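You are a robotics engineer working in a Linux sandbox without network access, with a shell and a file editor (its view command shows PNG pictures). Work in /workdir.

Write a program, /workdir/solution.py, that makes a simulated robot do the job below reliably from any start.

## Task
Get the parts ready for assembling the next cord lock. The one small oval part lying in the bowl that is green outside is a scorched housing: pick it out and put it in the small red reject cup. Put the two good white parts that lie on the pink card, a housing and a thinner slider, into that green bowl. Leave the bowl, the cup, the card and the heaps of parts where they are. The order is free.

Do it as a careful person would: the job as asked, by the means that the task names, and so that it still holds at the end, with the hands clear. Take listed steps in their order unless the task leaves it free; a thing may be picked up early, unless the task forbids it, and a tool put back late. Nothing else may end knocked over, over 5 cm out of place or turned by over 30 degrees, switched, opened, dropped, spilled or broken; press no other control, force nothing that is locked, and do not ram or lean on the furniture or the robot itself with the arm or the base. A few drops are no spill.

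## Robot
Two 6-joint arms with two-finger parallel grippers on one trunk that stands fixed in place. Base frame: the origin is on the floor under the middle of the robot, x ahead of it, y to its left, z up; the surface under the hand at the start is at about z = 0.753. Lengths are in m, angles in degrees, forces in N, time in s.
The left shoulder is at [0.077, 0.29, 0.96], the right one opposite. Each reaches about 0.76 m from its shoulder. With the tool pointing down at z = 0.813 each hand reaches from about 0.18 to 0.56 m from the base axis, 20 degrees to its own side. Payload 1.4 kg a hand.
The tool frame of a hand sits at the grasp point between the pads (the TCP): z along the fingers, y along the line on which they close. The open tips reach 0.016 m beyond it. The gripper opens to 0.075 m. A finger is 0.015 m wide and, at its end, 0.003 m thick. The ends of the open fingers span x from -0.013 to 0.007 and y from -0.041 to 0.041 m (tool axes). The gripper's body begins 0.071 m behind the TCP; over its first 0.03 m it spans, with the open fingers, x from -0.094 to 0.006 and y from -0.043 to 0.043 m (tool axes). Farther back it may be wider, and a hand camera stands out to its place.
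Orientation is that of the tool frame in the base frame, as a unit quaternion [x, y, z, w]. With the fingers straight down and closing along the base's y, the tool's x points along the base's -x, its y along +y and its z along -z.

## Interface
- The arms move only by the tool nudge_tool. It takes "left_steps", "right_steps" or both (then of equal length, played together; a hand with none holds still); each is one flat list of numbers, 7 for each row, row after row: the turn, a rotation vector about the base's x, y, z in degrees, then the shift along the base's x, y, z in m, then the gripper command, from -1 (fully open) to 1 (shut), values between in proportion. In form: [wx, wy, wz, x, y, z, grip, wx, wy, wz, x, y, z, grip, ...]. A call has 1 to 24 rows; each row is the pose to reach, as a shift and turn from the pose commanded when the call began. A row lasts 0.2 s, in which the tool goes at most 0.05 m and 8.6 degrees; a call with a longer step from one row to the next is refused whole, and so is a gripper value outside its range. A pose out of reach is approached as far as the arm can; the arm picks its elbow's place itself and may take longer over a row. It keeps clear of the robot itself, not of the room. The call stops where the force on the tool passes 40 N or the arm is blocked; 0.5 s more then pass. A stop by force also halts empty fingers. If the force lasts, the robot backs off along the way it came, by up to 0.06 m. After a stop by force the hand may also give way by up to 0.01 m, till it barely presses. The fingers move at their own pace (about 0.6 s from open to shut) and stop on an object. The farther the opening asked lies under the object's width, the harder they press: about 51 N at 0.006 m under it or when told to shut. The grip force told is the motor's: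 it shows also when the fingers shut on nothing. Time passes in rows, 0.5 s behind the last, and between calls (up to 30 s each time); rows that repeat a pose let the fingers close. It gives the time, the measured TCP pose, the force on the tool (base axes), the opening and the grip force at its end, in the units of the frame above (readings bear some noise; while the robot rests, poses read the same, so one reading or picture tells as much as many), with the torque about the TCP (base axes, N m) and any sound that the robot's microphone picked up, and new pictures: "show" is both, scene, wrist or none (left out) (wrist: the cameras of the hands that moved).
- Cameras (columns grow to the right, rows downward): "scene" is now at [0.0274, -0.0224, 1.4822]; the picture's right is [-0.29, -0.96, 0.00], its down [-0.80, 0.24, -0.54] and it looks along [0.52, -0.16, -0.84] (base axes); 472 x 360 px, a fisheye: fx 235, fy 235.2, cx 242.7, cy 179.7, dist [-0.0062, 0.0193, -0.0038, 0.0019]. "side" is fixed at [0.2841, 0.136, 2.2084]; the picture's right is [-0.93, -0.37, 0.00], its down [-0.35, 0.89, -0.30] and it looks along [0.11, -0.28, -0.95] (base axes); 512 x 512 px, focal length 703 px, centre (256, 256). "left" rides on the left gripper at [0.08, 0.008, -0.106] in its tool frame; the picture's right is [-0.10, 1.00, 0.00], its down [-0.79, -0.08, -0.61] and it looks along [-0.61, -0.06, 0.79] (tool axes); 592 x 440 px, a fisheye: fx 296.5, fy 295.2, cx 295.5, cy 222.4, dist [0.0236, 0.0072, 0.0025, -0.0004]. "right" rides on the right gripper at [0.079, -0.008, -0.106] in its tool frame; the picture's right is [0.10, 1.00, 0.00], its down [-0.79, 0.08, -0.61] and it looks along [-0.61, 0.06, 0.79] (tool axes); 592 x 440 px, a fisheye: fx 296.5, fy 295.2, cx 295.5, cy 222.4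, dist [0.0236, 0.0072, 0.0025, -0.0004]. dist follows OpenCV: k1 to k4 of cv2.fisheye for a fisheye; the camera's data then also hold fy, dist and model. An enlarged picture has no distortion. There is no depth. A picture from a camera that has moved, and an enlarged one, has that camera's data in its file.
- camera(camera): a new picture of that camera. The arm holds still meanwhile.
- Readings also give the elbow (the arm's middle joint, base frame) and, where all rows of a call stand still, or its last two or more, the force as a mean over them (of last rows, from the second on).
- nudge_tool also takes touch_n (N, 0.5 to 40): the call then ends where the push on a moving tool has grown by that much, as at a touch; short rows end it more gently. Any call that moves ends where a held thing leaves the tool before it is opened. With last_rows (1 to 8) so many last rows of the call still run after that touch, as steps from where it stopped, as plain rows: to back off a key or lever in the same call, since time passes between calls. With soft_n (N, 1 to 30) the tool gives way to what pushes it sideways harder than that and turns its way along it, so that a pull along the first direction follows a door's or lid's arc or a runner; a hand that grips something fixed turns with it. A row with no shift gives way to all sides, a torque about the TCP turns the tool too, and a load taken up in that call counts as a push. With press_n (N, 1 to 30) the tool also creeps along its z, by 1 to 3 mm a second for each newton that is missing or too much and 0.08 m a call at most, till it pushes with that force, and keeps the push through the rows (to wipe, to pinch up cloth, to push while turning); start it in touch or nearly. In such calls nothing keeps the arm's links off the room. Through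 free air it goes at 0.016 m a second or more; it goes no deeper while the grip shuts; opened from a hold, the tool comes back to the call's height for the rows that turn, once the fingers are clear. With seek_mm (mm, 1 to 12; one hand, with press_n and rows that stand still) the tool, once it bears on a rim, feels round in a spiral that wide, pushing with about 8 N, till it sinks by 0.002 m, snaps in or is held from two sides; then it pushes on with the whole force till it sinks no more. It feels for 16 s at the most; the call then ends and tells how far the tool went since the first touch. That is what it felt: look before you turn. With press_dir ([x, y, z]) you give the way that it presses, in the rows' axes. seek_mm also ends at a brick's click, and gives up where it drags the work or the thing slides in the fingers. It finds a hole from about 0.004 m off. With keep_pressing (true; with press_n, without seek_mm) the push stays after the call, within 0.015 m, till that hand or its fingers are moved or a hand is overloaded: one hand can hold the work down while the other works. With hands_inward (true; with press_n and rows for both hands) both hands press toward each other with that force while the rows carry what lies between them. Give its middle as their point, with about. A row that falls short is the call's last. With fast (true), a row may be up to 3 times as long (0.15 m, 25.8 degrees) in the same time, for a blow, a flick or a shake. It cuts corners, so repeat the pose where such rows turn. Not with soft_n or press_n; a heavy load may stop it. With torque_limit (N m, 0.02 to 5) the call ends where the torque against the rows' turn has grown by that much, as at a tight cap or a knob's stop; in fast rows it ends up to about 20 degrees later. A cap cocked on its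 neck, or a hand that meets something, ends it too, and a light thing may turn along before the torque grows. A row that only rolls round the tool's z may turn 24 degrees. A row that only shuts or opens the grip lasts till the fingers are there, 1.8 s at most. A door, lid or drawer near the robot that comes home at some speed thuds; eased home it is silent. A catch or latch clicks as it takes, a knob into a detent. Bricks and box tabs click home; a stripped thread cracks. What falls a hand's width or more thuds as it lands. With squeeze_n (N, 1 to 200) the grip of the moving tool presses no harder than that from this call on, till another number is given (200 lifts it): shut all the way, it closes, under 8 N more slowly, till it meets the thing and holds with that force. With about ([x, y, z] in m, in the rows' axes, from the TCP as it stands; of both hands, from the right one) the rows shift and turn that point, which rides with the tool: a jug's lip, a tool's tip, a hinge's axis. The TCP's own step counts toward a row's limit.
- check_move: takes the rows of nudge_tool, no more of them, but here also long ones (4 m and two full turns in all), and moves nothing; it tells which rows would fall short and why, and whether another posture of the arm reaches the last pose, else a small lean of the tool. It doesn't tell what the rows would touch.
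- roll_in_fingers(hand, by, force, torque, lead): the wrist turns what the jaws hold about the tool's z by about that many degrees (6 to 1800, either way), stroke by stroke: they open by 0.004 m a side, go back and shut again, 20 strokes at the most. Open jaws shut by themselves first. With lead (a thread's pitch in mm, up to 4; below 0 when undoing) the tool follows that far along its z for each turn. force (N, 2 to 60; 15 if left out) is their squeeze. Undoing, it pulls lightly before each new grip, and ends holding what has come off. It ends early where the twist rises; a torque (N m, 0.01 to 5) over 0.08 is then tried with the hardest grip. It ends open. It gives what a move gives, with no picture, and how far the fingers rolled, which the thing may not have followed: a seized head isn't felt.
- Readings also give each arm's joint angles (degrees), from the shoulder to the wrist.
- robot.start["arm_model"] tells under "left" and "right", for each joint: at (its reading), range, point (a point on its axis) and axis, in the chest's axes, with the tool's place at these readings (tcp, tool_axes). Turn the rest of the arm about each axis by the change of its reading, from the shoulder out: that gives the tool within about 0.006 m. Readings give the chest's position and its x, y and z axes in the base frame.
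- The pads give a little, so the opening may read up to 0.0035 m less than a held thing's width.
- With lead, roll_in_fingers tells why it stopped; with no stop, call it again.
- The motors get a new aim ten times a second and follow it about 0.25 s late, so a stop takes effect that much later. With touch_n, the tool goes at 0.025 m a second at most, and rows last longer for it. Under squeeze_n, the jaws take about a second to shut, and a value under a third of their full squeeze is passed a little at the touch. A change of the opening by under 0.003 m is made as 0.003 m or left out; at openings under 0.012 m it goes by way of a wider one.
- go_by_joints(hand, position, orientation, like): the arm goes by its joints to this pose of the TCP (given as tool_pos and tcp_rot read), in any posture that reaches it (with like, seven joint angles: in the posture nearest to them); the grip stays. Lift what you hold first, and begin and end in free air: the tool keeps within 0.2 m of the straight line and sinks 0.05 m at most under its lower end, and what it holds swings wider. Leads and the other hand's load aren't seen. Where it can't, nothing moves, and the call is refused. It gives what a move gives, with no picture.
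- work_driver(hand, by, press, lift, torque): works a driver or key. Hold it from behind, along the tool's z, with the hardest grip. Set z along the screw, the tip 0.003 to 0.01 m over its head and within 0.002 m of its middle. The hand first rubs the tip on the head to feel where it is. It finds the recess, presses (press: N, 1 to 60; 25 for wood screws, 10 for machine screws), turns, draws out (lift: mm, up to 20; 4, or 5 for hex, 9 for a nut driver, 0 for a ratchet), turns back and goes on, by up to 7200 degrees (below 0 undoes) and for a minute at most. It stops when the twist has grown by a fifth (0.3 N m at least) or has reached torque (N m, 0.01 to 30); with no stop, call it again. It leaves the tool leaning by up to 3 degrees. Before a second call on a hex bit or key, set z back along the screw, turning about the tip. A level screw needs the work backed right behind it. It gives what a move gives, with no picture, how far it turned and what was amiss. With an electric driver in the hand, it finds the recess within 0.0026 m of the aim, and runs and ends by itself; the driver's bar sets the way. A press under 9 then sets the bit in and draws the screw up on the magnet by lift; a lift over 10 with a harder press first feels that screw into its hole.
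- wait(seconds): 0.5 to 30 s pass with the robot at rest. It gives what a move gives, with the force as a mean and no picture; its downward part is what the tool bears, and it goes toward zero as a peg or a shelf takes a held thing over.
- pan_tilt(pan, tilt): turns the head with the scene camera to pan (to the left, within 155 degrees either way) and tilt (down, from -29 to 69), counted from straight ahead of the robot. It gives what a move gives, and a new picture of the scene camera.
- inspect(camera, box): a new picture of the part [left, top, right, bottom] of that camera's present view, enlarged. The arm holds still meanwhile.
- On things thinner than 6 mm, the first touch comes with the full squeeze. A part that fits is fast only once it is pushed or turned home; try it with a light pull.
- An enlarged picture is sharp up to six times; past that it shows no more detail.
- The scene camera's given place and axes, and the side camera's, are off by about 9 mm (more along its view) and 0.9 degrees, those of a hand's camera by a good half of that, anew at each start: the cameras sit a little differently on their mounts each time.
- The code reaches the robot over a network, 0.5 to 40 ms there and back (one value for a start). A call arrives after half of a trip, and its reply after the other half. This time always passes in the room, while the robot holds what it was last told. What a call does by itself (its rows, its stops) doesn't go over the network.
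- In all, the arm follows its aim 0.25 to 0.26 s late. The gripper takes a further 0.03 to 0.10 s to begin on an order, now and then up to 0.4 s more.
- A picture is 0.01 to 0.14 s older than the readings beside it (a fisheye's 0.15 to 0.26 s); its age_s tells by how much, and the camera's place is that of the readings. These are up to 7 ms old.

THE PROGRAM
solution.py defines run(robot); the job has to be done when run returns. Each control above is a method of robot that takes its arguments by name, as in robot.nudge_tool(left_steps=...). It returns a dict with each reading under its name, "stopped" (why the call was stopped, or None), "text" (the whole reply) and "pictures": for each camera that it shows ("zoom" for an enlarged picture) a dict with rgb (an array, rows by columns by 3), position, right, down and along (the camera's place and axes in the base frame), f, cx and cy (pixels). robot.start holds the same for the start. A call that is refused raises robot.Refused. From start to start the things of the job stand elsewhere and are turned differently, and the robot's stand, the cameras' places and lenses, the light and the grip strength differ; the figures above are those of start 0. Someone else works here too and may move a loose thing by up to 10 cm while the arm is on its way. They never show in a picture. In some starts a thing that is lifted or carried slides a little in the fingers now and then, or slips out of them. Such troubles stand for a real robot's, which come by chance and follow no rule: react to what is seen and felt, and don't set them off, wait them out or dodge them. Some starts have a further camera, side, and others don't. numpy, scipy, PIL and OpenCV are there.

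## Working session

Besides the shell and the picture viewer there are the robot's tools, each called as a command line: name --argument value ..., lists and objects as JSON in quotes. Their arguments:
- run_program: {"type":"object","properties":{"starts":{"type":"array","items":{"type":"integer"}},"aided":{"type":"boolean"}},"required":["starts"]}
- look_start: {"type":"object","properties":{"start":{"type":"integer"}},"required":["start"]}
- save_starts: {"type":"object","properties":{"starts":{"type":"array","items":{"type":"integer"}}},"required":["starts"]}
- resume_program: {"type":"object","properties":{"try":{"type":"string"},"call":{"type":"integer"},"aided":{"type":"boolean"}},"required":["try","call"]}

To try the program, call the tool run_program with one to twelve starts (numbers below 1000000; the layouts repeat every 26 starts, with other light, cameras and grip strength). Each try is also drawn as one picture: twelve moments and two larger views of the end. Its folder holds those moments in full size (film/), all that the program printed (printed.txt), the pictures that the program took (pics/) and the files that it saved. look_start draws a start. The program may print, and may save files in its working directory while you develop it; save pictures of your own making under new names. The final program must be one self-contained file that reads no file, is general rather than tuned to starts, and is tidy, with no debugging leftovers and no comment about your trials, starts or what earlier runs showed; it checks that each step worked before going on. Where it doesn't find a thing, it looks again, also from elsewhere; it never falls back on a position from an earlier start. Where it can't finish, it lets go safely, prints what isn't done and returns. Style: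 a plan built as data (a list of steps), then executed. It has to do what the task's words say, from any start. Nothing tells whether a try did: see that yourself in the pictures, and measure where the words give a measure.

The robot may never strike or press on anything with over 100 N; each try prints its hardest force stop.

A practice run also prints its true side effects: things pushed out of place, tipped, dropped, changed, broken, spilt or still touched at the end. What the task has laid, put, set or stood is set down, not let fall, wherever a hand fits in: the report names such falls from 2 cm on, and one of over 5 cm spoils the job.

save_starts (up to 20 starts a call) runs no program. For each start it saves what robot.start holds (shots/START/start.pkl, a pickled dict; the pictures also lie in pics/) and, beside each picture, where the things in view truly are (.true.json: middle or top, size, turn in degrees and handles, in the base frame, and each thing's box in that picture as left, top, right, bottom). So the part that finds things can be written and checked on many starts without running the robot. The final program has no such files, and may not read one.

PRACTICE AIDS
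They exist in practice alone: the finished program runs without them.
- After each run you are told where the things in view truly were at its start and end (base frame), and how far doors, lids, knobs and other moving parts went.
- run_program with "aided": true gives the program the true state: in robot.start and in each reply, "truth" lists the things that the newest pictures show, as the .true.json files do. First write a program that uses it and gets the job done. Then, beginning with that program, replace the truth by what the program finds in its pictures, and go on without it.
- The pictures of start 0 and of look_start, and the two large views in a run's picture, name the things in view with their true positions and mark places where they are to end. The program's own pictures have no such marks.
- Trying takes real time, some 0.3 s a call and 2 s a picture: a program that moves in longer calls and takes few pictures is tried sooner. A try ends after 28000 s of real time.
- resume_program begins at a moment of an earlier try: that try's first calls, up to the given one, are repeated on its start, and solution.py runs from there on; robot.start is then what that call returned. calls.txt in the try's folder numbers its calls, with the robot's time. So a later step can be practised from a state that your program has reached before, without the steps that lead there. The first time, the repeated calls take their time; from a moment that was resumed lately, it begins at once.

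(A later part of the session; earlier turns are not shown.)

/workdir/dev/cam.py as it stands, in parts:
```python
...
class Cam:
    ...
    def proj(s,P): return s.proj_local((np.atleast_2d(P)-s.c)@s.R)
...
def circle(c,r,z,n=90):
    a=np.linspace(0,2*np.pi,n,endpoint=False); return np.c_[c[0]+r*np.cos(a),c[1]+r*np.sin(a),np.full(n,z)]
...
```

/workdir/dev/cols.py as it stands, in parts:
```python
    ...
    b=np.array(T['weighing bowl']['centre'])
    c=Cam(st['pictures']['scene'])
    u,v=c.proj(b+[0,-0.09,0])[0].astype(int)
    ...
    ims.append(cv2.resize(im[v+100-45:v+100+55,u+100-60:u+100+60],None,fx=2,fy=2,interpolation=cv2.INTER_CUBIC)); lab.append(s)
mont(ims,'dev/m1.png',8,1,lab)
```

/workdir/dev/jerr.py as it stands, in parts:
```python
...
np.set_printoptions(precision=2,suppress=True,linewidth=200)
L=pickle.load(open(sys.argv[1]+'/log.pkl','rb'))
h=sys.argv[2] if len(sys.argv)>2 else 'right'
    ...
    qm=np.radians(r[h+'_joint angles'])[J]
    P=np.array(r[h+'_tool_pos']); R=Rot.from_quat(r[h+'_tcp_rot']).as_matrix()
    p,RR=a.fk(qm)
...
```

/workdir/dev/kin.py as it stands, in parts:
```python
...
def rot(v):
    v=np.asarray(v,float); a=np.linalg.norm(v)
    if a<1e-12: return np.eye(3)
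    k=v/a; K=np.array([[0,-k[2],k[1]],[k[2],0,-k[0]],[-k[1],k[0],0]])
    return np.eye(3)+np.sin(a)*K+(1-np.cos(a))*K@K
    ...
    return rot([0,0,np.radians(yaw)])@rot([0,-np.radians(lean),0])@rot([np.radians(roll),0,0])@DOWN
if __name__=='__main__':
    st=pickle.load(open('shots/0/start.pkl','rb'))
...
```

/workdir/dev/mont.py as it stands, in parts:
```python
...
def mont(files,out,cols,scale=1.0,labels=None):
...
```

run_program --starts '[0,4,5,9,10,13]' --aided true

```text
start 0: the program ran to its end; ended at 74 s after 36 calls; force stops 0; side effects: none; picture: runs/005_start0/film.png
truly, at the start (base frame, m): scorched cord lock housing middle [0.43, 0.05, 0.761], turned 90.0 degrees; reject cup middle [0.309, -0.125, 0.768], turned 66.0 degrees; cord lock housing middle [0.53, -0.06, 0.754], turned 90.0 degrees; weighing bowl middle [0.43, 0.05, 0.775], turned 90.0 degrees; cord lock slider middle [0.531, -0.1, 0.753], turned 90.0 degrees; cord lock housing middle [0.77, -0.613, 0.768], turned 10.0 degrees; cord lock housing middle [0.745, -0.606, 0.766], turned -152.0 degrees; cord lock housing middle [0.759, -0.588, 0.769], turned 123.0 degrees; cord lock housing middle [0.783, -0.588, 0.767], turned 174.0 degrees; cord lock housing middle [0.742, -0.579, 0.765], turned 139.0 degrees; cord lock housing middle [0.712, -0.606, 0.759], turned -32.0 degrees; cord lock housing middle [0.764, -0.565, 0.77], turned 23.0 degrees; cord lock housing middle [0.752, -0.536, 0.757], turned -139.0 degrees; cord lock housing middle [0.742, -0.557, 0.76], turned 6.0 degrees; cord lock housing middle [0.725, -0.614, 0.768], turned 114.0 degrees; cord lock housing middle [0.759, -0.532, 0.763], turned -93.0 degrees
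truly, at the end (base frame, m): scorched cord lock housing middle [0.43, 0.05, 0.761], turned 90.0 degrees; reject cup middle [0.309, -0.125, 0.768], turned 66.0 degrees; cord lock housing middle [0.53, -0.06, 0.754], turned 90.0 degrees; weighing bowl middle [0.43, 0.05, 0.775], turned 90.0 degrees; cord lock slider middle [0.531, -0.1, 0.753], turned 90.0 degrees; cord lock housing middle [0.731, -0.571, 0.753], turned 145.0 degrees; cord lock housing middle [0.77, -0.613, 0.768], turned 10.0 degrees; cord lock housing middle [0.745, -0.606, 0.766], turned -152.0 degrees; cord lock housing middle [0.759, -0.588, 0.769], turned 123.0 degrees; cord lock housing middle [0.783, -0.588, 0.767], turned 174.0 degrees; cord lock housing middle [0.742, -0.579, 0.765], turned 139.0 degrees; cord lock housing middle [0.712, -0.606, 0.759], turned -32.0 degrees; cord lock housing middle [0.764, -0.565, 0.77], turned 23.0 degrees; cord lock housing middle [0.752, -0.536, 0.757], turned -139.0 degrees; cord lock housing middle [0.742, -0.557, 0.76], turned 6.0 degrees; cord lock housing middle [0.725, -0.614, 0.768], turned 114.0 degrees
 -0.2] op 0.035 0.1 None
bowl t 30.2 cmd [0.43  0.05  0.835] err mm [0.8 0.7 4.7] deg [ 0.4 -0.2 -0.6] F [-1.1, -0.4, 0.9] op 0.035 0.1 None
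 t 31.3 cmd [0.42  0.05  0.885] err mm [  1.1  -3.9 -10.2] deg [-0.8  1.  -0.1] F [1.0, 0.8, -1.8] op 0.035 0.1 None
cup t 33.5 cmd [ 0.309 -0.125  0.868] err mm [-0.7  2.5 -1.4] deg [-0.2  0.4 -0.1] F [0.8, 1.0, -1.2] op 0.035 0.1 None
cup t 35.6 cmd [ 0.309 -0.125  0.868] err mm [-0.9  1.  -2.4] deg [-0.3  0.7  0.5] F [2.4, 2.2, -0.9] op 0.035 0.0 None
cup t 38.8 cmd [ 0.309 -0.125  0.868] err mm [ 0.8 -2.5 -2.2] deg [-0.6  0.3 -0.6] F [1.2, 0.2, -1.1] op 0.035 0.0 None
 t 39.9 cmd [ 0.309 -0.125  0.928] err mm [ 0.2 -3.6 -3.9] deg [-0.5  0.5 -0.5] F [1.1, -0.5, -1.4] op 0.035 0.1 None
 t 42.7 cmd [ 0.25 -0.42  1.03] err mm [-1.1  0.9 -1.2] deg [ 0.  -0.5  0. ] F [-2.7, 1.9, -3.4] op 0.035 0.1 None
card t 46.7 cmd [ 0.531 -0.08   0.873] err mm [-2.   1.9  4.4] deg [-0.4  0.   0.4] F [-4.9, 4.2, -0.3] op 0.035 0.1 None
card t 48.6 cmd [ 0.531 -0.08   0.873] err mm [0.9 0.9 4.8] deg [-0.3 -0.4 -0.2] F [-6.1, 6.2, -1.3] op 0.035 0.0 None
card t 50.7 cmd [ 0.531 -0.08   0.813] err mm [-2.1 -1.4  3.2] deg [ 0.  -0.1  0.3] F [-1.6, 0.9, 0.5] op 0.035 0.1 None
 t 51.9 cmd [ 0.521 -0.08   0.863] err mm [ -1.8   3.9 -14.4] deg [0.8 0.8 0.1] F [0.9, 0.0, -2.6] op 0.035 0.0 None
bowl t 53.7 cmd [0.43  0.05  0.875] err mm [ 1.1 -0.9 -5.4] deg [ 0.2  0.4 -0.2] F [5.3, -3.2, -0.3] op 0.035 0.1 None
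bowl t 55.8 cmd [0.43  0.05  0.875] err mm [ 1.1  2.4 -5.5] deg [1.  0.3 0.4] F [5.5, -3.3, 0.3] op 0.035 0.1 None
bowl t 58.8 cmd [0.43  0.05  0.875] err mm [-2.  -1.2 -4.7] deg [-0.   0.6 -0.5] F [-4.4, 2.2, -1.3] op 0.035 0.1 None
bowl t 60.5 cmd [0.43  0.05  0.835] err mm [1.8 1.9 3.3] deg [ 0.1 -0.3  0.4] F [-0.4, 0.4, 0.6] op 0.035 0.0 None
 t 61.7 cmd [0.42  0.05  0.885] err mm [ 0.5  3.5 -7.9] deg [ 0.9  1.  -0. ] F [1.0, 1.0, -2.4] op 0.035 0.1 None
cup t 63.9 cmd [ 0.309 -0.125  0.868] err mm [-2.1 -1.4  3.2] deg [-0.4  0.1  0.4] F [-3.7, 6.0, -0.3] op 0.035 0.0 None
cup t 66.0 cmd [ 0.309 -0.125  0.868] err mm [-1.2 -1.2  3.6] deg [-0.7 -0.1 -0.7] F [-3.4, 5.3, -0.5] op 0.035 0.1 None
cup t 69.2 cmd [ 0.309 -0.125  0.868] err mm [0.  0.  2.6] deg [ 0.  -0.5  0.3] F [-2.9, 4.0, -0.6] op 0.035 0.1 None
 t 70.4 cmd [ 0.309 -0.125  0.928] err mm [0.3 0.5 4.7] deg [-0.4 -0.6  0.2] F [-4.0, 7.1, -1.3] op 0.035 0.1 None
 t 73.7 cmd [0.25 0.42 1.03] err mm [ 0.  -1.2  0.5] deg [ 0.  -0.5  0.1] F [-2.9, -2.3, -2.7] op 0.035 0.0 None

start 4: the program ran to its end; ended at 76 s after 38 calls; force stops 0; side effects: none; picture: runs/005_start4/film.png
truly, at the start (base frame, m): scorched cord lock housing middle [0.38, 0.05, 0.761], turned 90.0 degrees; reject cup middle [0.33, -0.107, 0.768], turned -3.0 degrees; cord lock housing middle [0.48, -0.06, 0.754], turned 90.0 degrees; weighing bowl middle [0.38, 0.05, 0.775], turned 90.0 degrees; cord lock slider middle [0.481, -0.1, 0.753], turned 90.0 degrees; cord lock housing middle [0.72, -0.613, 0.768], turned 10.0 degrees; cord lock housing middle [0.695, -0.606, 0.766], turned -152.0 degrees; cord lock housing middle [0.709, -0.588, 0.769], turned 123.0 degrees; cord lock housing middle [0.733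, -0.588, 0.767], turned 174.0 degrees; cord lock housing middle [0.692, -0.579, 0.765], turned 139.0 degrees; cord lock housing middle [0.662, -0.606, 0.759], turned -32.0 degrees; cord lock housing middle [0.714, -0.565, 0.77], turned 23.0 degrees; cord lock housing middle [0.702, -0.536, 0.757], turned -139.0 degrees; cord lock housing middle [0.692, -0.557, 0.76], turned 6.0 degrees; cord lock housing middle [0.675, -0.614, 0.768], turned 114.0 degrees; cord lock housing middle [0.709, -0.532, 0.763], turned -93.0 degrees
truly, at the end (base frame, m): scorched cord lock housing middle [0.38, 0.05, 0.761], turned 90.0 degrees; reject cup middle [0.33, -0.107, 0.768], turned -3.0 degrees; cord lock housing middle [0.48, -0.06, 0.754], turned 90.0 degrees; weighing bowl middle [0.38, 0.05, 0.775], turned 90.0 degrees; cord lock slider middle [0.481, -0.1, 0.753], turned 90.0 degrees; cord lock housing middle [0.72, -0.613, 0.768], turned 10.0 degrees; cord lock housing middle [0.695, -0.606, 0.766], turned -152.0 degrees; cord lock housing middle [0.709, -0.588, 0.769], turned 123.0 degrees; cord lock housing middle [0.733, -0.588, 0.767], turned 174.0 degrees; cord lock housing middle [0.692, -0.579, 0.765], turned 139.0 degrees; cord lock housing middle [0.662, -0.606, 0.759], turned -32.0 degrees; cord lock housing middle [0.714, -0.565, 0.77], turned 23.0 degrees; cord lock housing middle [0.702, -0.536, 0.757], turned -139.0 degrees; cord lock housing middle [0.692, -0.557, 0.76], turned 6.0 degrees; cord lock housing middle [0.675, -0.614, 0.768], turned 114.0 degrees; cord lock housing middle [0.709, -0.532, 0.763], turned -93.0 degrees
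35 0.0 None
cup t 32.3 cmd [ 0.33  -0.107  0.868] err mm [ 0.5 -0.6 -2.2] deg [-0.5  0.4 -0.2] F [2.5, 1.3, -0.6] op 0.035 0.0 None
cup t 34.5 cmd [ 0.33  -0.107  0.868] err mm [-0.4  0.9 -2.5] deg [-0.2  0.7  0.4] F [2.4, 2.1, 0.7] op 0.035 0.1 None
cup t 37.6 cmd [ 0.33  -0.107  0.868] err mm [ 0.9 -2.1 -2.1] deg [-0.4  0.1 -0.6] F [3.1, 2.0, -0.8] op 0.035 0.0 None
 t 38.8 cmd [ 0.33  -0.107  0.928] err mm [ 0.9 -1.6 -4.2] deg [-0.7  0.6 -0.2] F [-0.5, -1.4, -2.7] op 0.035 0.1 None
 t 41.5 cmd [ 0.25 -0.42  1.03] err mm [-1.1  0.2  0.2] deg [ 0.  -0.3  0.1] F [1.2, 1.0, 0.3] op 0.035 0.0 None
card t 45.5 cmd [ 0.481 -0.08   0.873] err mm [0.5 0.3 2.4] deg [-0.1  0.   0.3] F [-5.2, 5.0, -1.0] op 0.035 0.1 None
card t 47.4 cmd [ 0.481 -0.08   0.873] err mm [ 2.  -0.5  5. ] deg [-0.5 -0.4 -0.3] F [-1.0, 0.1, 2.0] op 0.035 0.0 None
card t 50.1 cmd [ 0.481 -0.08   0.873] err mm [ 0.2 -2.   6.1] deg [-0.3 -0.8  0.4] F [-7.2, 5.2, -0.4] op 0.035 0.1 None
card t 52.2 cmd [ 0.481 -0.08   0.813] err mm [ 1.2 -0.1  5.1] deg [-0.5 -0.6 -0.1] F [-4.4, 3.8, -0.3] op 0.035 0.0 None
card t 53.6 cmd [ 0.481 -0.08   0.813] err mm [-0.3  1.  -5.9] deg [ 0.1  0.5 -0.1] F [5.0, -3.1, -0.4] op 0.035 0.0 None
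 t 54.8 cmd [ 0.471 -0.08   0.863] err mm [ -1.9   3.  -10.5] deg [ 0.5  0.6 -0.4] F [0.5, 0.1, -2.9] op 0.035 0.0 None
bowl t 56.5 cmd [0.38  0.05  0.875] err mm [ 0.9 -3.5 -4.5] deg [ 0.4 -0.1 -0.4] F [4.6, -3.9, -0.7] op 0.035 0.1 None
bowl t 58.7 cmd [0.38  0.05  0.875] err mm [ 2.4  1.3 -4.4] deg [0.5 0.1 0.4] F [2.8, -2.3, -1.0] op 0.035 0.1 None
bowl t 61.6 cmd [0.38  0.05  0.875] err mm [ 0.1 -3.4 -0.5] deg [-0.3  0.1 -0.4] F [1.9, -2.0, 0.6] op 0.035 0.1 None
bowl t 63.4 cmd [0.38  0.05  0.835] err mm [2.1 0.8 4.7] deg [-0.1 -0.7  0.4] F [-0.7, 0.8, 0.8] op 0.035 0.1 None
 t 64.5 cmd [0.37  0.05  0.885] err mm [ 0.6  3.6 -6.7] deg [ 0.6  0.2 -0.2] F [0.8, -0.1, -1.1] op 0.035 0.1 None
cup t 66.5 cmd [ 0.33  -0.107  0.868] err mm [-0.7  1.3  6.6] deg [-0.5 -0.2  0.1] F [-5.3, 7.3, -0.9] op 0.035 0.0 None
cup t 68.7 cmd [ 0.33  -0.107  0.868] err mm [ 0.2  0.7 -5.7] deg [ 0.5  0.6 -0.5] F [2.2, -0.8, -1.5] op 0.035 0.0 None
cup t 71.7 cmd [ 0.33  -0.107  0.868] err mm [1.7 0.7 1.4] deg [-0.  -0.5  0.4] F [-1.9, 2.2, -0.2] op 0.035 0.0 None
 t 72.8 cmd [ 0.33  -0.107  0.928] err mm [2.3 0.6 5.3] deg [-0.2 -0.9  0.7] F [-4.2, 5.9, -1.7] op 0.035 0.1 None
 t 76.2 cmd [0.25 0.42 1.03] err mm [ 0.2 -2.5 -1.7] deg [-0.3 -0.2 -0.1] F [-2.5, -2.4, -3.0] op 0.035 0.0 None

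start 5: the program ran to its end; ended at 81 s after 40 calls; force stops 0; side effects: none; picture: runs/005_start5/film.png
truly, at the start (base frame, m): scorched cord lock housing middle [0.38, 0.1, 0.761], turned 90.0 degrees; reject cup middle [0.31, -0.154, 0.768], turned 54.0 degrees; cord lock housing middle [0.48, -0.01, 0.754], turned 90.0 degrees; weighing bowl middle [0.38, 0.1, 0.775], turned 90.0 degrees; cord lock slider middle [0.481, -0.05, 0.753], turned 90.0 degrees; cord lock housing middle [0.72, -0.563, 0.768], turned 10.0 degrees; cord lock housing middle [0.695, -0.556, 0.766], turned -152.0 degrees; cord lock housing middle [0.72, -0.527, 0.763], turned 168.0 degrees; cord lock housing middle [0.709, -0.538, 0.769], turned 123.0 degrees; cord lock housing middle [0.733, -0.538, 0.767], turned 174.0 degrees; cord lock housing middle [0.692, -0.529, 0.765], turned 139.0 degrees; cord lock housing middle [0.662, -0.556, 0.759], turned -32.0 degrees; cord lock housing middle [0.681, -0.576, 0.766], turned -59.0 degrees; cord lock housing middle [0.714, -0.515, 0.77], turned 23.0 degrees; cord lock housing middle [0.702, -0.486, 0.757], turned -139.0 degrees; cord lock housing middle [0.692, -0.507, 0.76], turned 6.0 degrees
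truly, at the end (base frame, m): scorched cord lock housing middle [0.38, 0.1, 0.761], turned 90.0 degrees; reject cup middle [0.31, -0.154, 0.768], turned 54.0 degrees; cord lock housing middle [0.48, -0.01, 0.754], turned 90.0 degrees; weighing bowl middle [0.38, 0.1, 0.775], turned 90.0 degrees; cord lock slider middle [0.481, -0.05, 0.753], turned 90.0 degrees; cord lock housing middle [0.681, -0.521, 0.753], turned 145.0 degrees; cord lock housing middle [0.72, -0.563, 0.768], turned 10.0 degrees; cord lock housing middle [0.695, -0.556, 0.766], turned -152.0 degrees; cord lock housing middle [0.72, -0.527, 0.763], turned 168.0 degrees; cord lock housing middle [0.709, -0.538, 0.769], turned 123.0 degrees; cord lock housing middle [0.733, -0.538, 0.767], turned 174.0 degrees; cord lock housing middle [0.692, -0.529, 0.765], turned 139.0 degrees; cord lock housing middle [0.662, -0.556, 0.759], turned -32.0 degrees; cord lock housing middle [0.681, -0.576, 0.766], turned -59.0 degrees; cord lock housing middle [0.714, -0.515, 0.77], turned 23.0 degrees; cord lock housing middle [0.702, -0.486, 0.757], turned -139.0 degrees
 cmd [ 0.31  -0.154  0.868] err mm [ 1.7 -0.9 -1.2] deg [-0.2 -0.3 -0.5] F [3.2, 0.7, 0.3] op 0.0351 0.0 None
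 t 40.1 cmd [ 0.31  -0.154  0.928] err mm [-1.3 -3.9 -5. ] deg [-0.6  0.5 -0.4] F [0.1, 0.5, -1.3] op 0.0351 0.1 None
 t 42.6 cmd [ 0.25 -0.42  1.03] err mm [-1.4  0.7  0.4] deg [ 0.1 -0.3  0.3] F [-2.2, 2.1, -2.5] op 0.0351 0.1 None
card t 46.4 cmd [ 0.481 -0.03   0.873] err mm [-0.3 -0.5  7. ] deg [-0.3 -0.   0.1] F [-0.9, 0.8, 0.4] op 0.0351 0.1 None
card t 47.8 cmd [ 0.481 -0.03   0.873] err mm [-0.2  0.1 -5.9] deg [0.5 0.8 0. ] F [4.4, -3.6, -1.4] op 0.0351 0.0 None
card t 49.6 cmd [ 0.481 -0.03   0.873] err mm [0.5 0.6 4.3] deg [-0.6 -0.1 -0.3] F [-4.4, 6.0, -0.5] op 0.0351 0.1 None
card t 52.2 cmd [ 0.481 -0.03   0.873] err mm [-1.  -1.1  3.3] deg [ 0.2 -0.6  0.1] F [-5.9, 4.6, -1.9] op 0.0351 0.1 None
card t 54.0 cmd [ 0.481 -0.03   0.873] err mm [-0.6 -1.3  3.7] deg [ 0.  -0.8  0.1] F [-8.4, 5.1, -2.3] op 0.0351 0.1 None
card t 56.6 cmd [ 0.481 -0.03   0.813] err mm [1.2 1.5 3.6] deg [-0.2 -0.2 -0.1] F [-5.4, 4.8, -0.2] op 0.0351 0.0 None
card t 58.0 cmd [ 0.481 -0.03   0.813] err mm [ 0.6  1.3 -6.8] deg [ 0.4  0.5 -0.2] F [4.6, -3.6, 0.6] op 0.0351 0.0 None
 t 59.1 cmd [ 0.471 -0.03   0.863] err mm [ -1.8   1.4 -11.5] deg [ 0.5  1.  -0.6] F [0.8, -0.1, -2.7] op 0.0351 0.0 None
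bowl t 60.8 cmd [0.38  0.1   0.875] err mm [ 1.3 -2.8 -3.1] deg [-0.1  0.1 -0.1] F [4.8, -3.9, -0.5] op 0.0351 0.0 None
bowl t 63.0 cmd [0.38  0.1   0.875] err mm [ 2.1  0.4 -3. ] deg [0.6 0.3 0.6] F [3.3, -2.6, -0.4] op 0.0351 0.1 None
bowl t 65.9 cmd [0.38  0.1   0.875] err mm [ 1.3 -1.9 -0.6] deg [-0.5  0.1 -0.8] F [2.6, -1.9, 0.6] op 0.0351 0.0 None
bowl t 67.7 cmd [0.38  0.1   0.835] err mm [2.3 0.6 5.1] deg [-0.2 -0.8  0.6] F [0.3, -1.0, 1.1] op 0.0351 0.0 None
 t 68.8 cmd [0.37  0.1   0.885] err mm [-2.   4.  -7.2] deg [0.5 0.5 0.1] F [0.4, -0.1, -1.8] op 0.0351 0.1 None
cup t 71.2 cmd [ 0.31  -0.154  0.868] err mm [ 0.6 -0.7  4.6] deg [-0.6  0.2  0.4] F [-3.6, 8.4, -1.5] op 0.0351 0.1 None
cup t 73.3 cmd [ 0.31  -0.154  0.868] err mm [ 0.   1.5 -6.4] deg [ 0.5  0.7 -0.4] F [-0.6, 0.5, -2.5] op 0.0351 0.0 None
cup t 76.5 cmd [ 0.31  -0.154  0.868] err mm [-1.6  0.   3.8] deg [-0.1 -0.3  0.3] F [-5.1, 5.6, -1.2] op 0.0351 0.0 None
 t 77.7 cmd [ 0.31  -0.154  0.928] err mm [ 0.2 -0.3  4.2] deg [-0.3 -0.5  0.2] F [-5.5, 7.2, -2.5] op 0.0351 0.1 None
 t 81.2 cmd [0.25 0.42 1.03] err mm [-1.7 -2.2 -1.2] deg [-0.2 -0.1  0.2] F [-3.2, -2.3, -2.4] op 0.0351 0.0 None

start 9: the program ran to its end; ended at 82 s after 40 calls; force stops 0; side effects: none; picture: runs/005_start9/film.png
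truly, at the start (base frame, m): scorched cord lock housing middle [0.38, 0.1, 0.761], turned 90.0 degrees; reject cup middle [0.265, -0.17, 0.768], turned 101.0 degrees; cord lock housing middle [0.48, -0.01, 0.754], turned 90.0 degrees; weighing bowl middle [0.38, 0.1, 0.775], turned 90.0 degrees; cord lock slider middle [0.481, -0.05, 0.753], turned 90.0 degrees; cord lock housing middle [0.72, -0.563, 0.768], turned 10.0 degrees; cord lock housing middle [0.695, -0.556, 0.766], turned -152.0 degrees; cord lock housing middle [0.72, -0.527, 0.763], turned 168.0 degrees; cord lock housing middle [0.725, -0.558, 0.76], turned -83.0 degrees; cord lock housing middle [0.709, -0.538, 0.769], turned 123.0 degrees; cord lock housing middle [0.733, -0.538, 0.767], turned 174.0 degrees; cord lock housing middle [0.692, -0.529, 0.765], turned 139.0 degrees; cord lock housing middle [0.662, -0.556, 0.759], turned -32.0 degrees; cord lock housing middle [0.681, -0.576, 0.766], turned -59.0 degrees; cord lock housing middle [0.714, -0.515, 0.77], turned 23.0 degrees; cord lock housing middle [0.702, -0.486, 0.757], turned -139.0 degrees
truly, at the end (base frame, m): scorched cord lock housing middle [0.38, 0.1, 0.761], turned 90.0 degrees; reject cup middle [0.265, -0.17, 0.768], turned 101.0 degrees; cord lock housing middle [0.48, -0.01, 0.754], turned 90.0 degrees; weighing bowl middle [0.38, 0.1, 0.775], turned 90.0 degrees; cord lock slider middle [0.481, -0.05, 0.753], turned 90.0 degrees; cord lock housing middle [0.681, -0.521, 0.753], turned 145.0 degrees; cord lock housing middle [0.72, -0.563, 0.768], turned 10.0 degrees; cord lock housing middle [0.695, -0.556, 0.766], turned -152.0 degrees; cord lock housing middle [0.72, -0.527, 0.763], turned 168.0 degrees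; cord lock housing middle [0.725, -0.558, 0.76], turned -83.0 degrees; cord lock housing middle [0.709, -0.538, 0.769], turned 123.0 degrees; cord lock housing middle [0.733, -0.538, 0.767], turned 174.0 degrees; cord lock housing middle [0.692, -0.529, 0.765], turned 139.0 degrees; cord lock housing middle [0.662, -0.556, 0.759], turned -32.0 degrees; cord lock housing middle [0.714, -0.515, 0.77], turned 23.0 degrees; cord lock housing middle [0.702, -0.486, 0.757], turned -139.0 degrees
[ 0.265 -0.17   0.868] err mm [ 1.8 -0.4 -0.8] deg [-0.3 -0.3 -0.8] F [2.3, 1.1, 0.0] op 0.0351 0.1 None
 t 40.4 cmd [ 0.265 -0.17   0.928] err mm [-0.4 -1.5 -4.2] deg [-0.7  0.3 -0.5] F [-1.1, -1.3, -2.2] op 0.0351 0.1 None
 t 43.1 cmd [ 0.25 -0.42  1.03] err mm [-1.5  0.9 -0.6] deg [ 0.1 -0.2  0.5] F [-2.3, 1.4, -2.1] op 0.0351 0.1 None
card t 47.0 cmd [ 0.481 -0.03   0.873] err mm [-1.3  0.6  4.2] deg [-0.5  0.   0.3] F [-5.0, 5.9, -0.7] op 0.0351 0.0 None
card t 48.4 cmd [ 0.481 -0.03   0.873] err mm [ 0.8 -0.9 -4.4] deg [0.3 0.5 0.4] F [4.6, -4.0, -0.7] op 0.0351 0.1 None
card t 50.2 cmd [ 0.481 -0.03   0.873] err mm [0.5 1.2 4.1] deg [-0.1 -0.2 -0.2] F [-4.8, 4.7, -0.5] op 0.0351 0.1 None
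card t 52.9 cmd [ 0.481 -0.03   0.873] err mm [-0.6 -1.9  4.4] deg [-0.4 -0.7  0.1] F [-10.8, 6.3, -2.5] op 0.0351 0.0 None
card t 54.7 cmd [ 0.481 -0.03   0.873] err mm [-0.4 -0.2  3.6] deg [-0.1 -0.4  0.1] F [-6.5, 3.6, -0.3] op 0.0351 0.0 None
card t 57.3 cmd [ 0.481 -0.03   0.813] err mm [0.5 1.4 3.6] deg [-0.3 -0.1 -0.1] F [-5.0, 5.1, -0.4] op 0.0351 0.1 None
card t 58.7 cmd [ 0.481 -0.03   0.813] err mm [-0.6  2.4 -7.8] deg [ 0.4  1.  -0.1] F [4.7, -3.4, -0.4] op 0.0351 0.1 None
 t 59.8 cmd [ 0.471 -0.03   0.863] err mm [ -0.1   2.9 -12. ] deg [ 0.5  1.1 -0.3] F [0.1, 0.9, -2.5] op 0.0351 0.1 None
bowl t 61.6 cmd [0.38  0.1   0.875] err mm [ 0.4 -2.  -2.8] deg [ 0.4  0.2 -0.1] F [4.2, -1.7, -0.7] op 0.0351 0.0 None
bowl t 63.7 cmd [0.38  0.1   0.875] err mm [ 2.5  1.4 -3.3] deg [0.3 0.1 0.4] F [3.4, -1.9, -0.3] op 0.0351 0.1 None
bowl t 66.7 cmd [0.38  0.1   0.875] err mm [ 0.2 -2.8  0.7] deg [-0.3 -0.  -0.5] F [1.2, -1.8, 1.3] op 0.0351 0.0 None
bowl t 68.5 cmd [0.38  0.1   0.835] err mm [1.4 1.  4.7] deg [-0.1 -0.6  0.3] F [-1.5, 1.5, 1.0] op 0.0351 0.0 None
 t 69.7 cmd [0.37  0.1   0.885] err mm [-2.1  1.8 -4.5] deg [ 0.5  0.6 -0.2] F [-0.8, 1.8, -1.8] op 0.0351 0.1 None
cup t 72.2 cmd [ 0.265 -0.17   0.868] err mm [-1.   1.3  3. ] deg [-0.5  0.1  0.2] F [-1.0, 2.3, 0.4] op 0.0351 0.0 None
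cup t 74.4 cmd [ 0.265 -0.17   0.868] err mm [ 1.4  1.6 -4.2] deg [ 0.4  0.3 -0.2] F [-0.5, 1.9, -1.9] op 0.0351 0.0 None
cup t 77.6 cmd [ 0.265 -0.17   0.868] err mm [-0.6 -0.6  3.1] deg [-0.5 -0.5  0.1] F [-3.8, 5.1, -0.8] op 0.0351 0.0 None
 t 78.7 cmd [ 0.265 -0.17   0.928] err mm [ 0.4 -0.6 -0.6] deg [-0.2 -0.5  0. ] F [-3.8, 5.0, -2.2] op 0.0351 0.1 None
 t 82.3 cmd [0.25 0.42 1.03] err mm [-0.9 -0.8 -0.3] deg [ 0.2 -0.3  0.2] F [-1.6, 0.0, -1.4] op 0.0351 0.2 None

start 10: the program ran to its end; ended at 77 s after 38 calls; force stops 0; side effects: none; picture: runs/005_start10/film.png
truly, at the start (base frame, m): scorched cord lock housing middle [0.43, 0.1, 0.761], turned 90.0 degrees; reject cup middle [0.333, -0.08, 0.768], turned 110.0 degrees; cord lock housing middle [0.53, -0.01, 0.754], turned 90.0 degrees; weighing bowl middle [0.43, 0.1, 0.775], turned 90.0 degrees; cord lock slider middle [0.531, -0.05, 0.753], turned 90.0 degrees; cord lock housing middle [0.77, -0.563, 0.768], turned 10.0 degrees; cord lock housing middle [0.745, -0.556, 0.766], turned -152.0 degrees; cord lock housing middle [0.77, -0.527, 0.763], turned 168.0 degrees; cord lock housing middle [0.759, -0.538, 0.769], turned 123.0 degrees; cord lock housing middle [0.783, -0.538, 0.767], turned 174.0 degrees; cord lock housing middle [0.742, -0.529, 0.765], turned 139.0 degrees; cord lock housing middle [0.712, -0.556, 0.759], turned -32.0 degrees; cord lock housing middle [0.731, -0.576, 0.766], turned -59.0 degrees; cord lock housing middle [0.764, -0.515, 0.77], turned 23.0 degrees; cord lock housing middle [0.752, -0.486, 0.757], turned -139.0 degrees; cord lock housing middle [0.742, -0.507, 0.76], turned 6.0 degrees
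truly, at the end (base frame, m): scorched cord lock housing middle [0.43, 0.1, 0.761], turned 90.0 degrees; reject cup middle [0.333, -0.08, 0.768], turned 110.0 degrees; cord lock housing middle [0.53, -0.01, 0.754], turned 90.0 degrees; weighing bowl middle [0.43, 0.1, 0.775], turned 90.0 degrees; cord lock slider middle [0.531, -0.05, 0.753], turned 90.0 degrees; cord lock housing middle [0.77, -0.563, 0.768], turned 10.0 degrees; cord lock housing middle [0.745, -0.556, 0.766], turned -152.0 degrees; cord lock housing middle [0.77, -0.527, 0.763], turned 168.0 degrees; cord lock housing middle [0.759, -0.538, 0.769], turned 123.0 degrees; cord lock housing middle [0.783, -0.538, 0.767], turned 174.0 degrees; cord lock housing middle [0.742, -0.529, 0.765], turned 139.0 degrees; cord lock housing middle [0.712, -0.556, 0.759], turned -32.0 degrees; cord lock housing middle [0.731, -0.576, 0.766], turned -59.0 degrees; cord lock housing middle [0.764, -0.515, 0.77], turned 23.0 degrees; cord lock housing middle [0.752, -0.486, 0.757], turned -139.0 degrees; cord lock housing middle [0.742, -0.507, 0.76], turned 6.0 degrees
t 33.6 cmd [ 0.333 -0.08   0.868] err mm [ 1.8  2.5 -2.4] deg [-0.1  0.1  0. ] F [2.8, 3.2, -1.0] op 0.0352 0.1 None
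cup t 35.7 cmd [ 0.333 -0.08   0.868] err mm [-1.8  0.9 -2.9] deg [-0.3  0.6  0.7] F [2.2, 2.6, -0.1] op 0.0352 0.1 None
cup t 38.8 cmd [ 0.333 -0.08   0.868] err mm [ 2.2 -0.3 -2.7] deg [-0.3 -0.2 -0.3] F [2.3, 2.2, -0.8] op 0.0352 0.0 None
 t 39.9 cmd [ 0.333 -0.08   0.928] err mm [ 0.  -3.3 -4.7] deg [-0.7  0.1 -0.3] F [0.3, -0.1, -2.1] op 0.0352 0.0 None
 t 42.6 cmd [ 0.25 -0.42  1.03] err mm [-0.9  1.2 -1.6] deg [ 0.1 -0.3 -0.1] F [-1.8, 2.1, -2.5] op 0.0352 0.0 None
card t 46.4 cmd [ 0.531 -0.03   0.873] err mm [-0.3  0.7  6. ] deg [-0.6 -0.1  0.3] F [-6.6, 5.1, -1.6] op 0.0352 0.2 None
card t 48.3 cmd [ 0.531 -0.03   0.873] err mm [-0.9  1.5 -8.1] deg [ 0.5  1.  -0.4] F [6.2, -4.0, 0.5] op 0.0352 0.0 None
card t 50.9 cmd [ 0.531 -0.03   0.873] err mm [-0.4 -2.4  4.5] deg [-0.2 -0.7 -0.1] F [-1.4, 0.0, 0.9] op 0.0352 0.0 None
card t 53.0 cmd [ 0.531 -0.03   0.813] err mm [1.9 0.5 6.1] deg [-0.3 -0.3 -0.1] F [-5.2, 4.4, 0.2] op 0.0352 0.0 None
card t 54.4 cmd [ 0.531 -0.03   0.813] err mm [-0.9  1.7 -8.9] deg [ 0.7  0.9 -0.1] F [4.5, -2.9, -0.8] op 0.0352 0.0 None
 t 55.5 cmd [ 0.521 -0.03   0.863] err mm [ -1.1   3.6 -10.6] deg [ 0.6  1.1 -0.2] F [-0.6, 1.5, -2.7] op 0.0352 0.0 None
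bowl t 57.4 cmd [0.43  0.1   0.875] err mm [-2.6 -1.2 -7.5] deg [ 0.4  0.6 -0.3] F [1.1, -1.9, -0.9] op 0.0352 0.0 None
bowl t 59.5 cmd [0.43  0.1   0.875] err mm [-0.1  2.4 -4.6] deg [0.6 0.7 0.4] F [-0.3, 0.0, -2.1] op 0.0352 0.1 None
bowl t 62.4 cmd [0.43  0.1   0.875] err mm [-0.5 -1.4 -2.3] deg [-0.1  0.3 -0.5] F [-1.2, -0.8, 0.4] op 0.0352 0.0 None
bowl t 64.1 cmd [0.43  0.1   0.835] err mm [3.2 0.2 6.4] deg [-0.3 -0.6  0.8] F [-0.7, 0.6, 1.6] op 0.0352 0.1 None
 t 65.2 cmd [0.42  0.1   0.885] err mm [-1.3  1.  -7.4] deg [0.5 0.8 0.1] F [2.7, -1.2, -1.6] op 0.0352 0.1 None
cup t 67.3 cmd [ 0.333 -0.08   0.868] err mm [0.4 0.  3.8] deg [-0.4 -0.2  0.2] F [-5.4, 6.2, -0.9] op 0.0352 0.2 None
cup t 69.5 cmd [ 0.333 -0.08   0.868] err mm [-2.2 -0.9 -6.7] deg [ 0.6  0.9 -0.3] F [3.6, -4.8, -0.2] op 0.0352 0.0 None
cup t 72.6 cmd [ 0.333 -0.08   0.868] err mm [ 1.3  2.  -5.1] deg [0.8 0.2 0.4] F [0.5, 1.5, -1.4] op 0.0352 0.1 None
 t 73.7 cmd [ 0.333 -0.08   0.928] err mm [ 1.7  3.2 -3.4] deg [0.7 0.  0.5] F [-5.5, 6.3, -3.3] op 0.0352 0.1 None
 t 76.8 cmd [0.25 0.42 1.03] err mm [-1.5 -2.3 -1.8] deg [-0.2  0.   0.1] F [-2.2, -1.3, -1.9] op 0.0352 0.0 None

start 13: the program ran to its end; ended at 80 s after 40 calls; force stops 0; side effects: none; picture: runs/005_start13/film.png
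truly, at the start (base frame, m): scorched cord lock housing middle [0.38, 0.1, 0.761], turned 90.0 degrees; reject cup middle [0.295, -0.07, 0.768], turned 55.0 degrees; cord lock housing middle [0.48, -0.01, 0.754], turned 90.0 degrees; weighing bowl middle [0.38, 0.1, 0.775], turned 90.0 degrees; cord lock slider middle [0.481, -0.05, 0.753], turned 90.0 degrees; cord lock housing middle [0.72, -0.563, 0.768], turned 10.0 degrees; cord lock housing middle [0.695, -0.556, 0.766], turned -152.0 degrees; cord lock housing middle [0.709, -0.538, 0.769], turned 123.0 degrees; cord lock housing middle [0.733, -0.538, 0.767], turned 174.0 degrees; cord lock housing middle [0.692, -0.529, 0.765], turned 139.0 degrees; cord lock housing middle [0.662, -0.556, 0.759], turned -32.0 degrees; cord lock housing middle [0.681, -0.576, 0.766], turned -59.0 degrees; cord lock housing middle [0.714, -0.515, 0.77], turned 23.0 degrees; cord lock housing middle [0.702, -0.486, 0.757], turned -139.0 degrees; cord lock housing middle [0.692, -0.507, 0.76], turned 6.0 degrees; cord lock housing middle [0.675, -0.564, 0.768], turned 114.0 degrees
truly, at the end (base frame, m): scorched cord lock housing middle [0.38, 0.1, 0.761], turned 90.0 degrees; reject cup middle [0.295, -0.07, 0.768], turned 55.0 degrees; cord lock housing middle [0.48, -0.01, 0.754], turned 90.0 degrees; weighing bowl middle [0.38, 0.1, 0.775], turned 90.0 degrees; cord lock slider middle [0.481, -0.05, 0.753], turned 90.0 degrees; cord lock housing middle [0.72, -0.563, 0.768], turned 10.0 degrees; cord lock housing middle [0.695, -0.556, 0.766], turned -152.0 degrees; cord lock housing middle [0.709, -0.538, 0.769], turned 123.0 degrees; cord lock housing middle [0.733, -0.538, 0.767], turned 174.0 degrees; cord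 lock housing middle [0.692, -0.529, 0.765], turned 139.0 degrees; cord lock housing middle [0.662, -0.556, 0.759], turned -32.0 degrees; cord lock housing middle [0.681, -0.576, 0.766], turned -59.0 degrees; cord lock housing middle [0.714, -0.515, 0.77], turned 23.0 degrees; cord lock housing middle [0.702, -0.486, 0.757], turned -139.0 degrees; cord lock housing middle [0.692, -0.507, 0.76], turned 6.0 degrees; cord lock housing middle [0.675, -0.564, 0.768], turned 114.0 degrees
2] op 0.035 0.1 None
cup t 38.2 cmd [ 0.295 -0.07   0.868] err mm [ 0.1 -1.7 -1.9] deg [-0.5  0.3 -0.6] F [0.9, 1.0, -0.7] op 0.035 0.0 None
 t 39.3 cmd [ 0.295 -0.07   0.928] err mm [-0.6 -3.3 -4.6] deg [-0.8  0.5 -0.4] F [-0.2, -1.2, -3.0] op 0.035 0.1 None
 t 42.2 cmd [ 0.25 -0.42  1.03] err mm [-1.7  3.  -1.4] deg [ 0.2 -0.1  0.2] F [-1.9, 2.1, -2.7] op 0.035 0.0 None
card t 46.0 cmd [ 0.481 -0.03   0.873] err mm [-3.3  3.9  4.5] deg [-0.4  0.4  0.5] F [-4.7, 5.7, -0.2] op 0.035 0.1 None
card t 47.4 cmd [ 0.481 -0.03   0.873] err mm [-0.1  1.5 -5.2] deg [0.3 0.7 0.2] F [4.4, -3.5, -0.6] op 0.035 0.1 None
card t 49.1 cmd [ 0.481 -0.03   0.873] err mm [0.8 0.9 4.1] deg [-0.5 -0.3 -0.2] F [-5.9, 6.0, -1.7] op 0.035 0.1 None
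card t 51.7 cmd [ 0.481 -0.03   0.873] err mm [-0.4 -1.2  4.3] deg [-0.2 -0.4  0.2] F [-6.3, 3.8, -1.0] op 0.035 0.0 None
card t 53.5 cmd [ 0.481 -0.03   0.873] err mm [-0.9 -0.5  4.7] deg [ 0.  -0.3  0.4] F [-7.3, 3.0, -1.5] op 0.035 0.0 None
card t 56.1 cmd [ 0.481 -0.03   0.813] err mm [0.6 0.3 4.6] deg [-0.2 -0.3 -0.4] F [-1.1, 0.3, 1.4] op 0.035 0.0 None
card t 57.4 cmd [ 0.481 -0.03   0.813] err mm [-0.9  1.1 -7.1] deg [ 0.5  0.9 -0.1] F [3.6, -2.6, -0.5] op 0.035 0.0 None
 t 58.6 cmd [ 0.471 -0.03   0.863] err mm [ -2.7   2.7 -10.5] deg [ 0.6  1.  -0.4] F [0.8, 0.3, -2.3] op 0.035 0.1 None
bowl t 60.3 cmd [0.38  0.1   0.875] err mm [ 1.6 -0.2 -3.7] deg [0.  0.1 0.2] F [4.2, -3.4, -0.3] op 0.035 0.2 None
bowl t 62.4 cmd [0.38  0.1   0.875] err mm [ 3.1  0.8 -4.2] deg [0.3 0.2 0.7] F [3.7, -1.3, -0.2] op 0.035 0.1 None
bowl t 65.3 cmd [0.38  0.1   0.875] err mm [-0.1 -2.1 -1.2] deg [-0.3  0.3 -0.7] F [1.7, -1.3, 1.3] op 0.035 0.1 None
bowl t 67.0 cmd [0.38  0.1   0.835] err mm [3.2 0.2 5.6] deg [-0.1 -0.8  0.9] F [-0.3, 0.7, 1.7] op 0.035 0.0 None
 t 68.2 cmd [0.37  0.1   0.885] err mm [ 0.   3.2 -4. ] deg [0.6 0.3 0.2] F [1.5, -0.4, -2.2] op 0.035 0.1 None
cup t 70.1 cmd [ 0.295 -0.07   0.868] err mm [-1.6  0.3  2.5] deg [-0.4 -0.2  0.4] F [-2.4, 5.6, -0.8] op 0.035 0.1 None
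cup t 72.2 cmd [ 0.295 -0.07   0.868] err mm [-2.1  0.4 -5.1] deg [ 0.5  0.7 -0.4] F [1.1, -2.4, -0.4] op 0.035 0.2 None
cup t 75.3 cmd [ 0.295 -0.07   0.868] err mm [ 1.8  1.5 -5.3] deg [0.5 0.1 0.8] F [0.8, 0.0, -1.1] op 0.035 0.2 None
 t 76.5 cmd [ 0.295 -0.07   0.928] err mm [-0.2  1.7 -6.7] deg [1.  0.4 0.4] F [-0.2, 0.6, -2.3] op 0.035 0.1 None
 t 79.8 cmd [0.25 0.42 1.03] err mm [1.2 0.5 0.2] deg [ 0.  -0.3  0.5] F [-4.5, -3.4, -4.6] op 0.035 0.0 None
```

```bash
cd /workdir; cat > dev/pose.py <<'E'
import sys,pickle,copy; sys.path.insert(0,'dev')
from cam import *; from mont import mont; from kin import *
from scipy.optimize import least_squares
from scipy.ndimage import map_coordinates
np.set_printoptions(precision=2,suppress=True,linewidth=200)
def chans(rgb):
    f=cv2.GaussianBlur(rgb.astype(np.float32),(0,0),0.7)
    return dict(white=f.min(2),R=f[...,0],pink=(np.minimum(f[...,0],f[...,2])-f[...,1])/(f[...,1]+20))
def edges(c,ch,P,Pin,name,W):
    uv=c.proj(P); n=c.proj(Pin)-uv
    t=c.proj(P+np.cross([0,0,1],Pin-P))-uv; t/=np.linalg.norm(t,axis=1)[:,None]
    nn=np.c_[-t[:,1],t[:,0]]; nn*=np.sign((nn*n).sum(1))[:,None]
    s=np.arange(-W-2,W+2.01,0.5); S=uv[:,None]+s[None,:,None]*nn[:,None]
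    H,Wd=ch['R'].shape
    ok=(S[...,0].min(1)>1)&(S[...,0].max(1)<Wd-2)&(S[...,1].min(1)>1)&(S[...,1].max(1)<H-2)
    v=map_coordinates(ch['R' if name=='card' else 'white'],[S[...,1],S[...,0]],order=1,mode='nearest')
    g=v[:,4:]-v[:,:-4]; sg=s[2:-2]
    if name=='card':
        pk=map_coordinates(ch['pink'],[S[...,1],S[...,0]],order=1,mode='nearest')
        g=g*(np.roll(pk,-3,1)[:,2:-2]>0.1)
    k=np.clip(g.argmax(1),1,g.shape[1]-2); i=np.arange(len(k))
    a,b,d=g[i,k-1],g[i,k],g[i,k+1]
    off=sg[k]+0.5*np.clip(0.5*(a-d)/(a-2*b+d-1e-6),-1,1)
    ok&=b>15
    return ok,uv+off[:,None]*nn,nn
G0=np.array([0.0615,0.7995,0.0372,0.7855,0.0,-0.02,0.06,0.0375,0.0])
def model(T,G):
    f=lambda n:np.array([t for t in T if t['name']==n][0]['centre'])
    b,cu,sl=f('weighing bowl'),f('reject cup'),f('cord lock slider')
    M={}
    M['bowl']=(circle(b,G[0],G[1],72),circle(b,G[0]-0.001,G[1],72))
    M['cup']=(circle(cu,G[2],G[3],48),circle(cu,G[2]-0.001,G[3],48))
    cc=b+[0.1+G[4],-0.13+G[5]+0.02,0]
    def rect(a,bb):
        t=np.linspace(-0.9,0.9,20); o=np.ones(20); 
        xy=np.r_[np.c_[o*bb,t*G[6]],np.c_[-o*bb,t*G[6]],np.c_[t*G[7],o*a][::2],np.c_[t*G[7],-o*a][::2]]
        xy=xy@np.array([[np.cos(G[8]),np.sin(G[8])],[-np.sin(G[8]),np.cos(G[8])]])
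        return np.c_[xy+cc[:2],np.full(len(xy),0.751)]
    M['card']=(rect(G[6],G[7]),rect(G[6]-0.001,G[7]-0.001))
    return M
def moved(c0,x,piv):
    c=copy.copy(c0); Q=rot(x[3:]); c.R=Q@c0.R; c.c=piv+Q@(c0.c-piv)+x[:3]; return c
def fit(c0,piv,M,x0,Ws):
    ch=chans(c0.rgb); x=x0.copy()
    for W in Ws:
        c=moved(c0,x,piv); O={}
        for n,(P,Pi) in M.items():
            ok,uv,nn=edges(c,ch,P,Pi,n,W); O[n]=(ok,uv[ok],nn[ok])
        def res(x):
            c=moved(c0,x,piv)
            return np.concatenate([((c.proj(M[n][0][o[0]])-o[1])*o[2]).sum(1) for n,o in O.items()]+[x[:3]/0.02,x[3:]/0.1])
        s=least_squares(res,x,loss='cauchy',f_scale=max(0.5,W/6),x_scale=[1e-3]*3+[1e-2]*3,max_nfev=15); x=s.x
    r=res(x)[:-6]
    return x,O,(np.abs(r)<0.8).sum(),np.median(np.abs(r))
def views(d):
    L=pickle.load(open(d+'/log.pkl','rb')); V=[]
    for i,(n,k,r,cmd) in enumerate(L):
        for h in('left','right'):
            if h in r.get('pictures',{}): V.append((i,n,h,r))
    return L,V
if __name__=='__main__':
    d=sys.argv[1]; L,V=views(d); T=L[0][2]['truth']
    G=np.load('dev/G.npy') if len(sys.argv)>2 else G0
    M=model(T,G); out=[]; prev={'left':np.zeros(6),'right':np.zeros(6)}; rng=np.random.default_rng(0); ims=[]
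    for i,n,h,r in V:
        c0=Cam(r['pictures'][h]); piv=np.array(r[h+'_tool_pos']); Rt=Rot.from_quat(r[h+'_tcp_rot']).as_matrix()
        best=None
        for k in range(5):
            x0=np.r_[prev[h][:3],Rt@prev[h][3:]]+(k>0)*np.r_[rng.normal(0,0.005,3),rng.normal(0,0.025,3)]
            f=fit(c0,piv,M,x0,[24,16,8,4,3])
            if best is None or f[2]>best[2]: best=f
        x=best[0]; prev[h]=np.r_[x[:3],Rt.T@x[3:]]
        out.append((i,h,r,x,best[1],best[2]))
        im=c0.rgb[...,::-1].copy(); c=moved(c0,x,piv)
        for P,_ in M.values():
            for u in c.proj(P): cv2.circle(im,tuple(int(a) for a in np.clip(u*16,-9999,99999)),12,(0,255,255),-1,cv2.LINE_AA,4)
        ims.append(im)
    pickle.dump(out,open(d+'/poses.pkl','wb'))
    mont(ims[1:7],'dev/m1.png',3)
    for i,h,r,x,O,n in out:
        Rt=Rot.from_quat(r[h+'_tcp_rot']).as_matrix()
        print(i,h[0],n,'d',x[:3]*1000,'w',np.degrees(x[3:]),'w_tool',np.degrees(Rt.T@x[3:]))
E
time python3 dev/pose.py runs/005_start4
```

```text
0 l 100 d [-27.85  -3.42  24.81] w [ 3.48 -3.76  6.94] w_tool [-3.45 -3.69 -6.99]
0 r 121 d [ 0.93 -8.64 -0.41] w [-2.93  0.48 -1.01] w_tool [2.93 0.48 1.01]
5 r 78 d [  0.8  -11.41   0.91] w [-2.32  1.87 -1.21] w_tool [1.41 2.72 0.99]
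6 r 53 d [-3.24 -2.24 -6.86] w [-3.98  0.03 -2.77] w_tool [4.35 1.86 1.09]
7 r 40 d [ -3.36   0.19 -19.84] w [ 1.43 -3.71 -1.67] w_tool [-0.89 -3.81  1.81]
8 r 57 d [-2.56 -1.66  2.87] w [-7.29 -0.18 -0.81] w_tool [3.66 6.35 0.12]
9 r 88 d [ -1.52 -11.38   4.47] w [-2.76 -0.37 -1.81] w_tool [0.68 2.75 1.73]
10 r 64 d [  0.11 -10.28   2.84] w [-2.41  2.15 -0.57] w_tool [1.16 3.03 0.48]
11 r 57 d [-1.29 -5.43 -1.81] w [-3.12  0.93 -1.5 ] w_tool [2.61 2.28 0.89]
13 r 72 d [ -1.48 -13.61  -9.29] w [ 0.01 -2.76  1.8 ] w_tool [ 1.66 -1.87 -2.14]
14 r 75 d [  6.56 -15.11   1.82] w [-3.39  0.11 -1.22] w_tool [-0.11  3.4   1.21]
15 r 108 d [ -1.25 -13.23  -0.51] w [-3.38 -0.36 -0.84] w_tool [3.42 0.71 0.31]
16 r 66 d [  1.46 -11.63  -7.09] w [-0.4  -3.25  1.56] w_tool [ 2.49 -1.93 -1.79]
18 r 64 d [  1.57 -13.47  -5.84] w [-0.16 -1.39 -0.25] w_tool [ 0.95 -1.04  0.19]
19 r 100 d [ -0.31 -10.33  -2.55] w [-2.47 -0.07 -0.84] w_tool [ 2.56 -0.24  0.43]
20 r 73 d [  1.45 -12.    -4.16] w [-2.42 -1.61  2.45] w_tool [ 1.74  1.92 -2.77]
23 l 46 d [-16.42   4.92  -1.52] w [-2.48 -3.88  4.76] w_tool [-3.02 -4.55 -3.75]
24 l 45 d [-13.64   1.93  -3.97] w [-3.81 -4.27  3.81] w_tool [ 0.11 -5.24 -4.45]
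25 l 40 d [-8.12  2.5   7.06] w [2.77 1.19 5.58] w_tool [-2.79  3.05 -4.81]
26 l 51 d [-13.12   6.48   9.79] w [0.86 0.69 5.76] w_tool [-2.65  1.09 -5.11]
27 l 54 d [-18.63  13.18  13.39] w [-0.93 -0.25  5.83] w_tool [-2.87 -0.84 -5.09]
29 l 100 d [-15.49 -10.13   5.07] w [-2.47 -3.58  4.54] w_tool [-0.68 -4.31 -4.52]
30 l 99 d [-10.    -1.38   5.72] w [-2.31 -2.82  5.16] w_tool [-2.89 -2.65 -4.95]
31 l 105 d [-14.17 -15.54   6.06] w [-2.71 -3.77  4.57] w_tool [ 1.73 -4.16 -4.72]
32 l 97 d [-14.33  -7.5    5.04] w [-2.79 -3.95  4.44] w_tool [-0.63 -4.81 -4.43]
34 l 52 d [-15.72 -21.43  -2.33] w [ 2.97 -2.84  8.81] w_tool [-5.55  0.88 -7.94]
35 l 88 d [-15.95 -16.78  -1.84] w [-3.46 -2.85  4.81] w_tool [ 1.22 -3.71 -5.29]
36 l 60 d [-11.67  -4.55  -0.98] w [-2.75 -1.89 12.74] w_tool [ -5.39  -2.43 -11.76]
real	0m9.596s
user	0m9.211s
sys	0m0.346s
```

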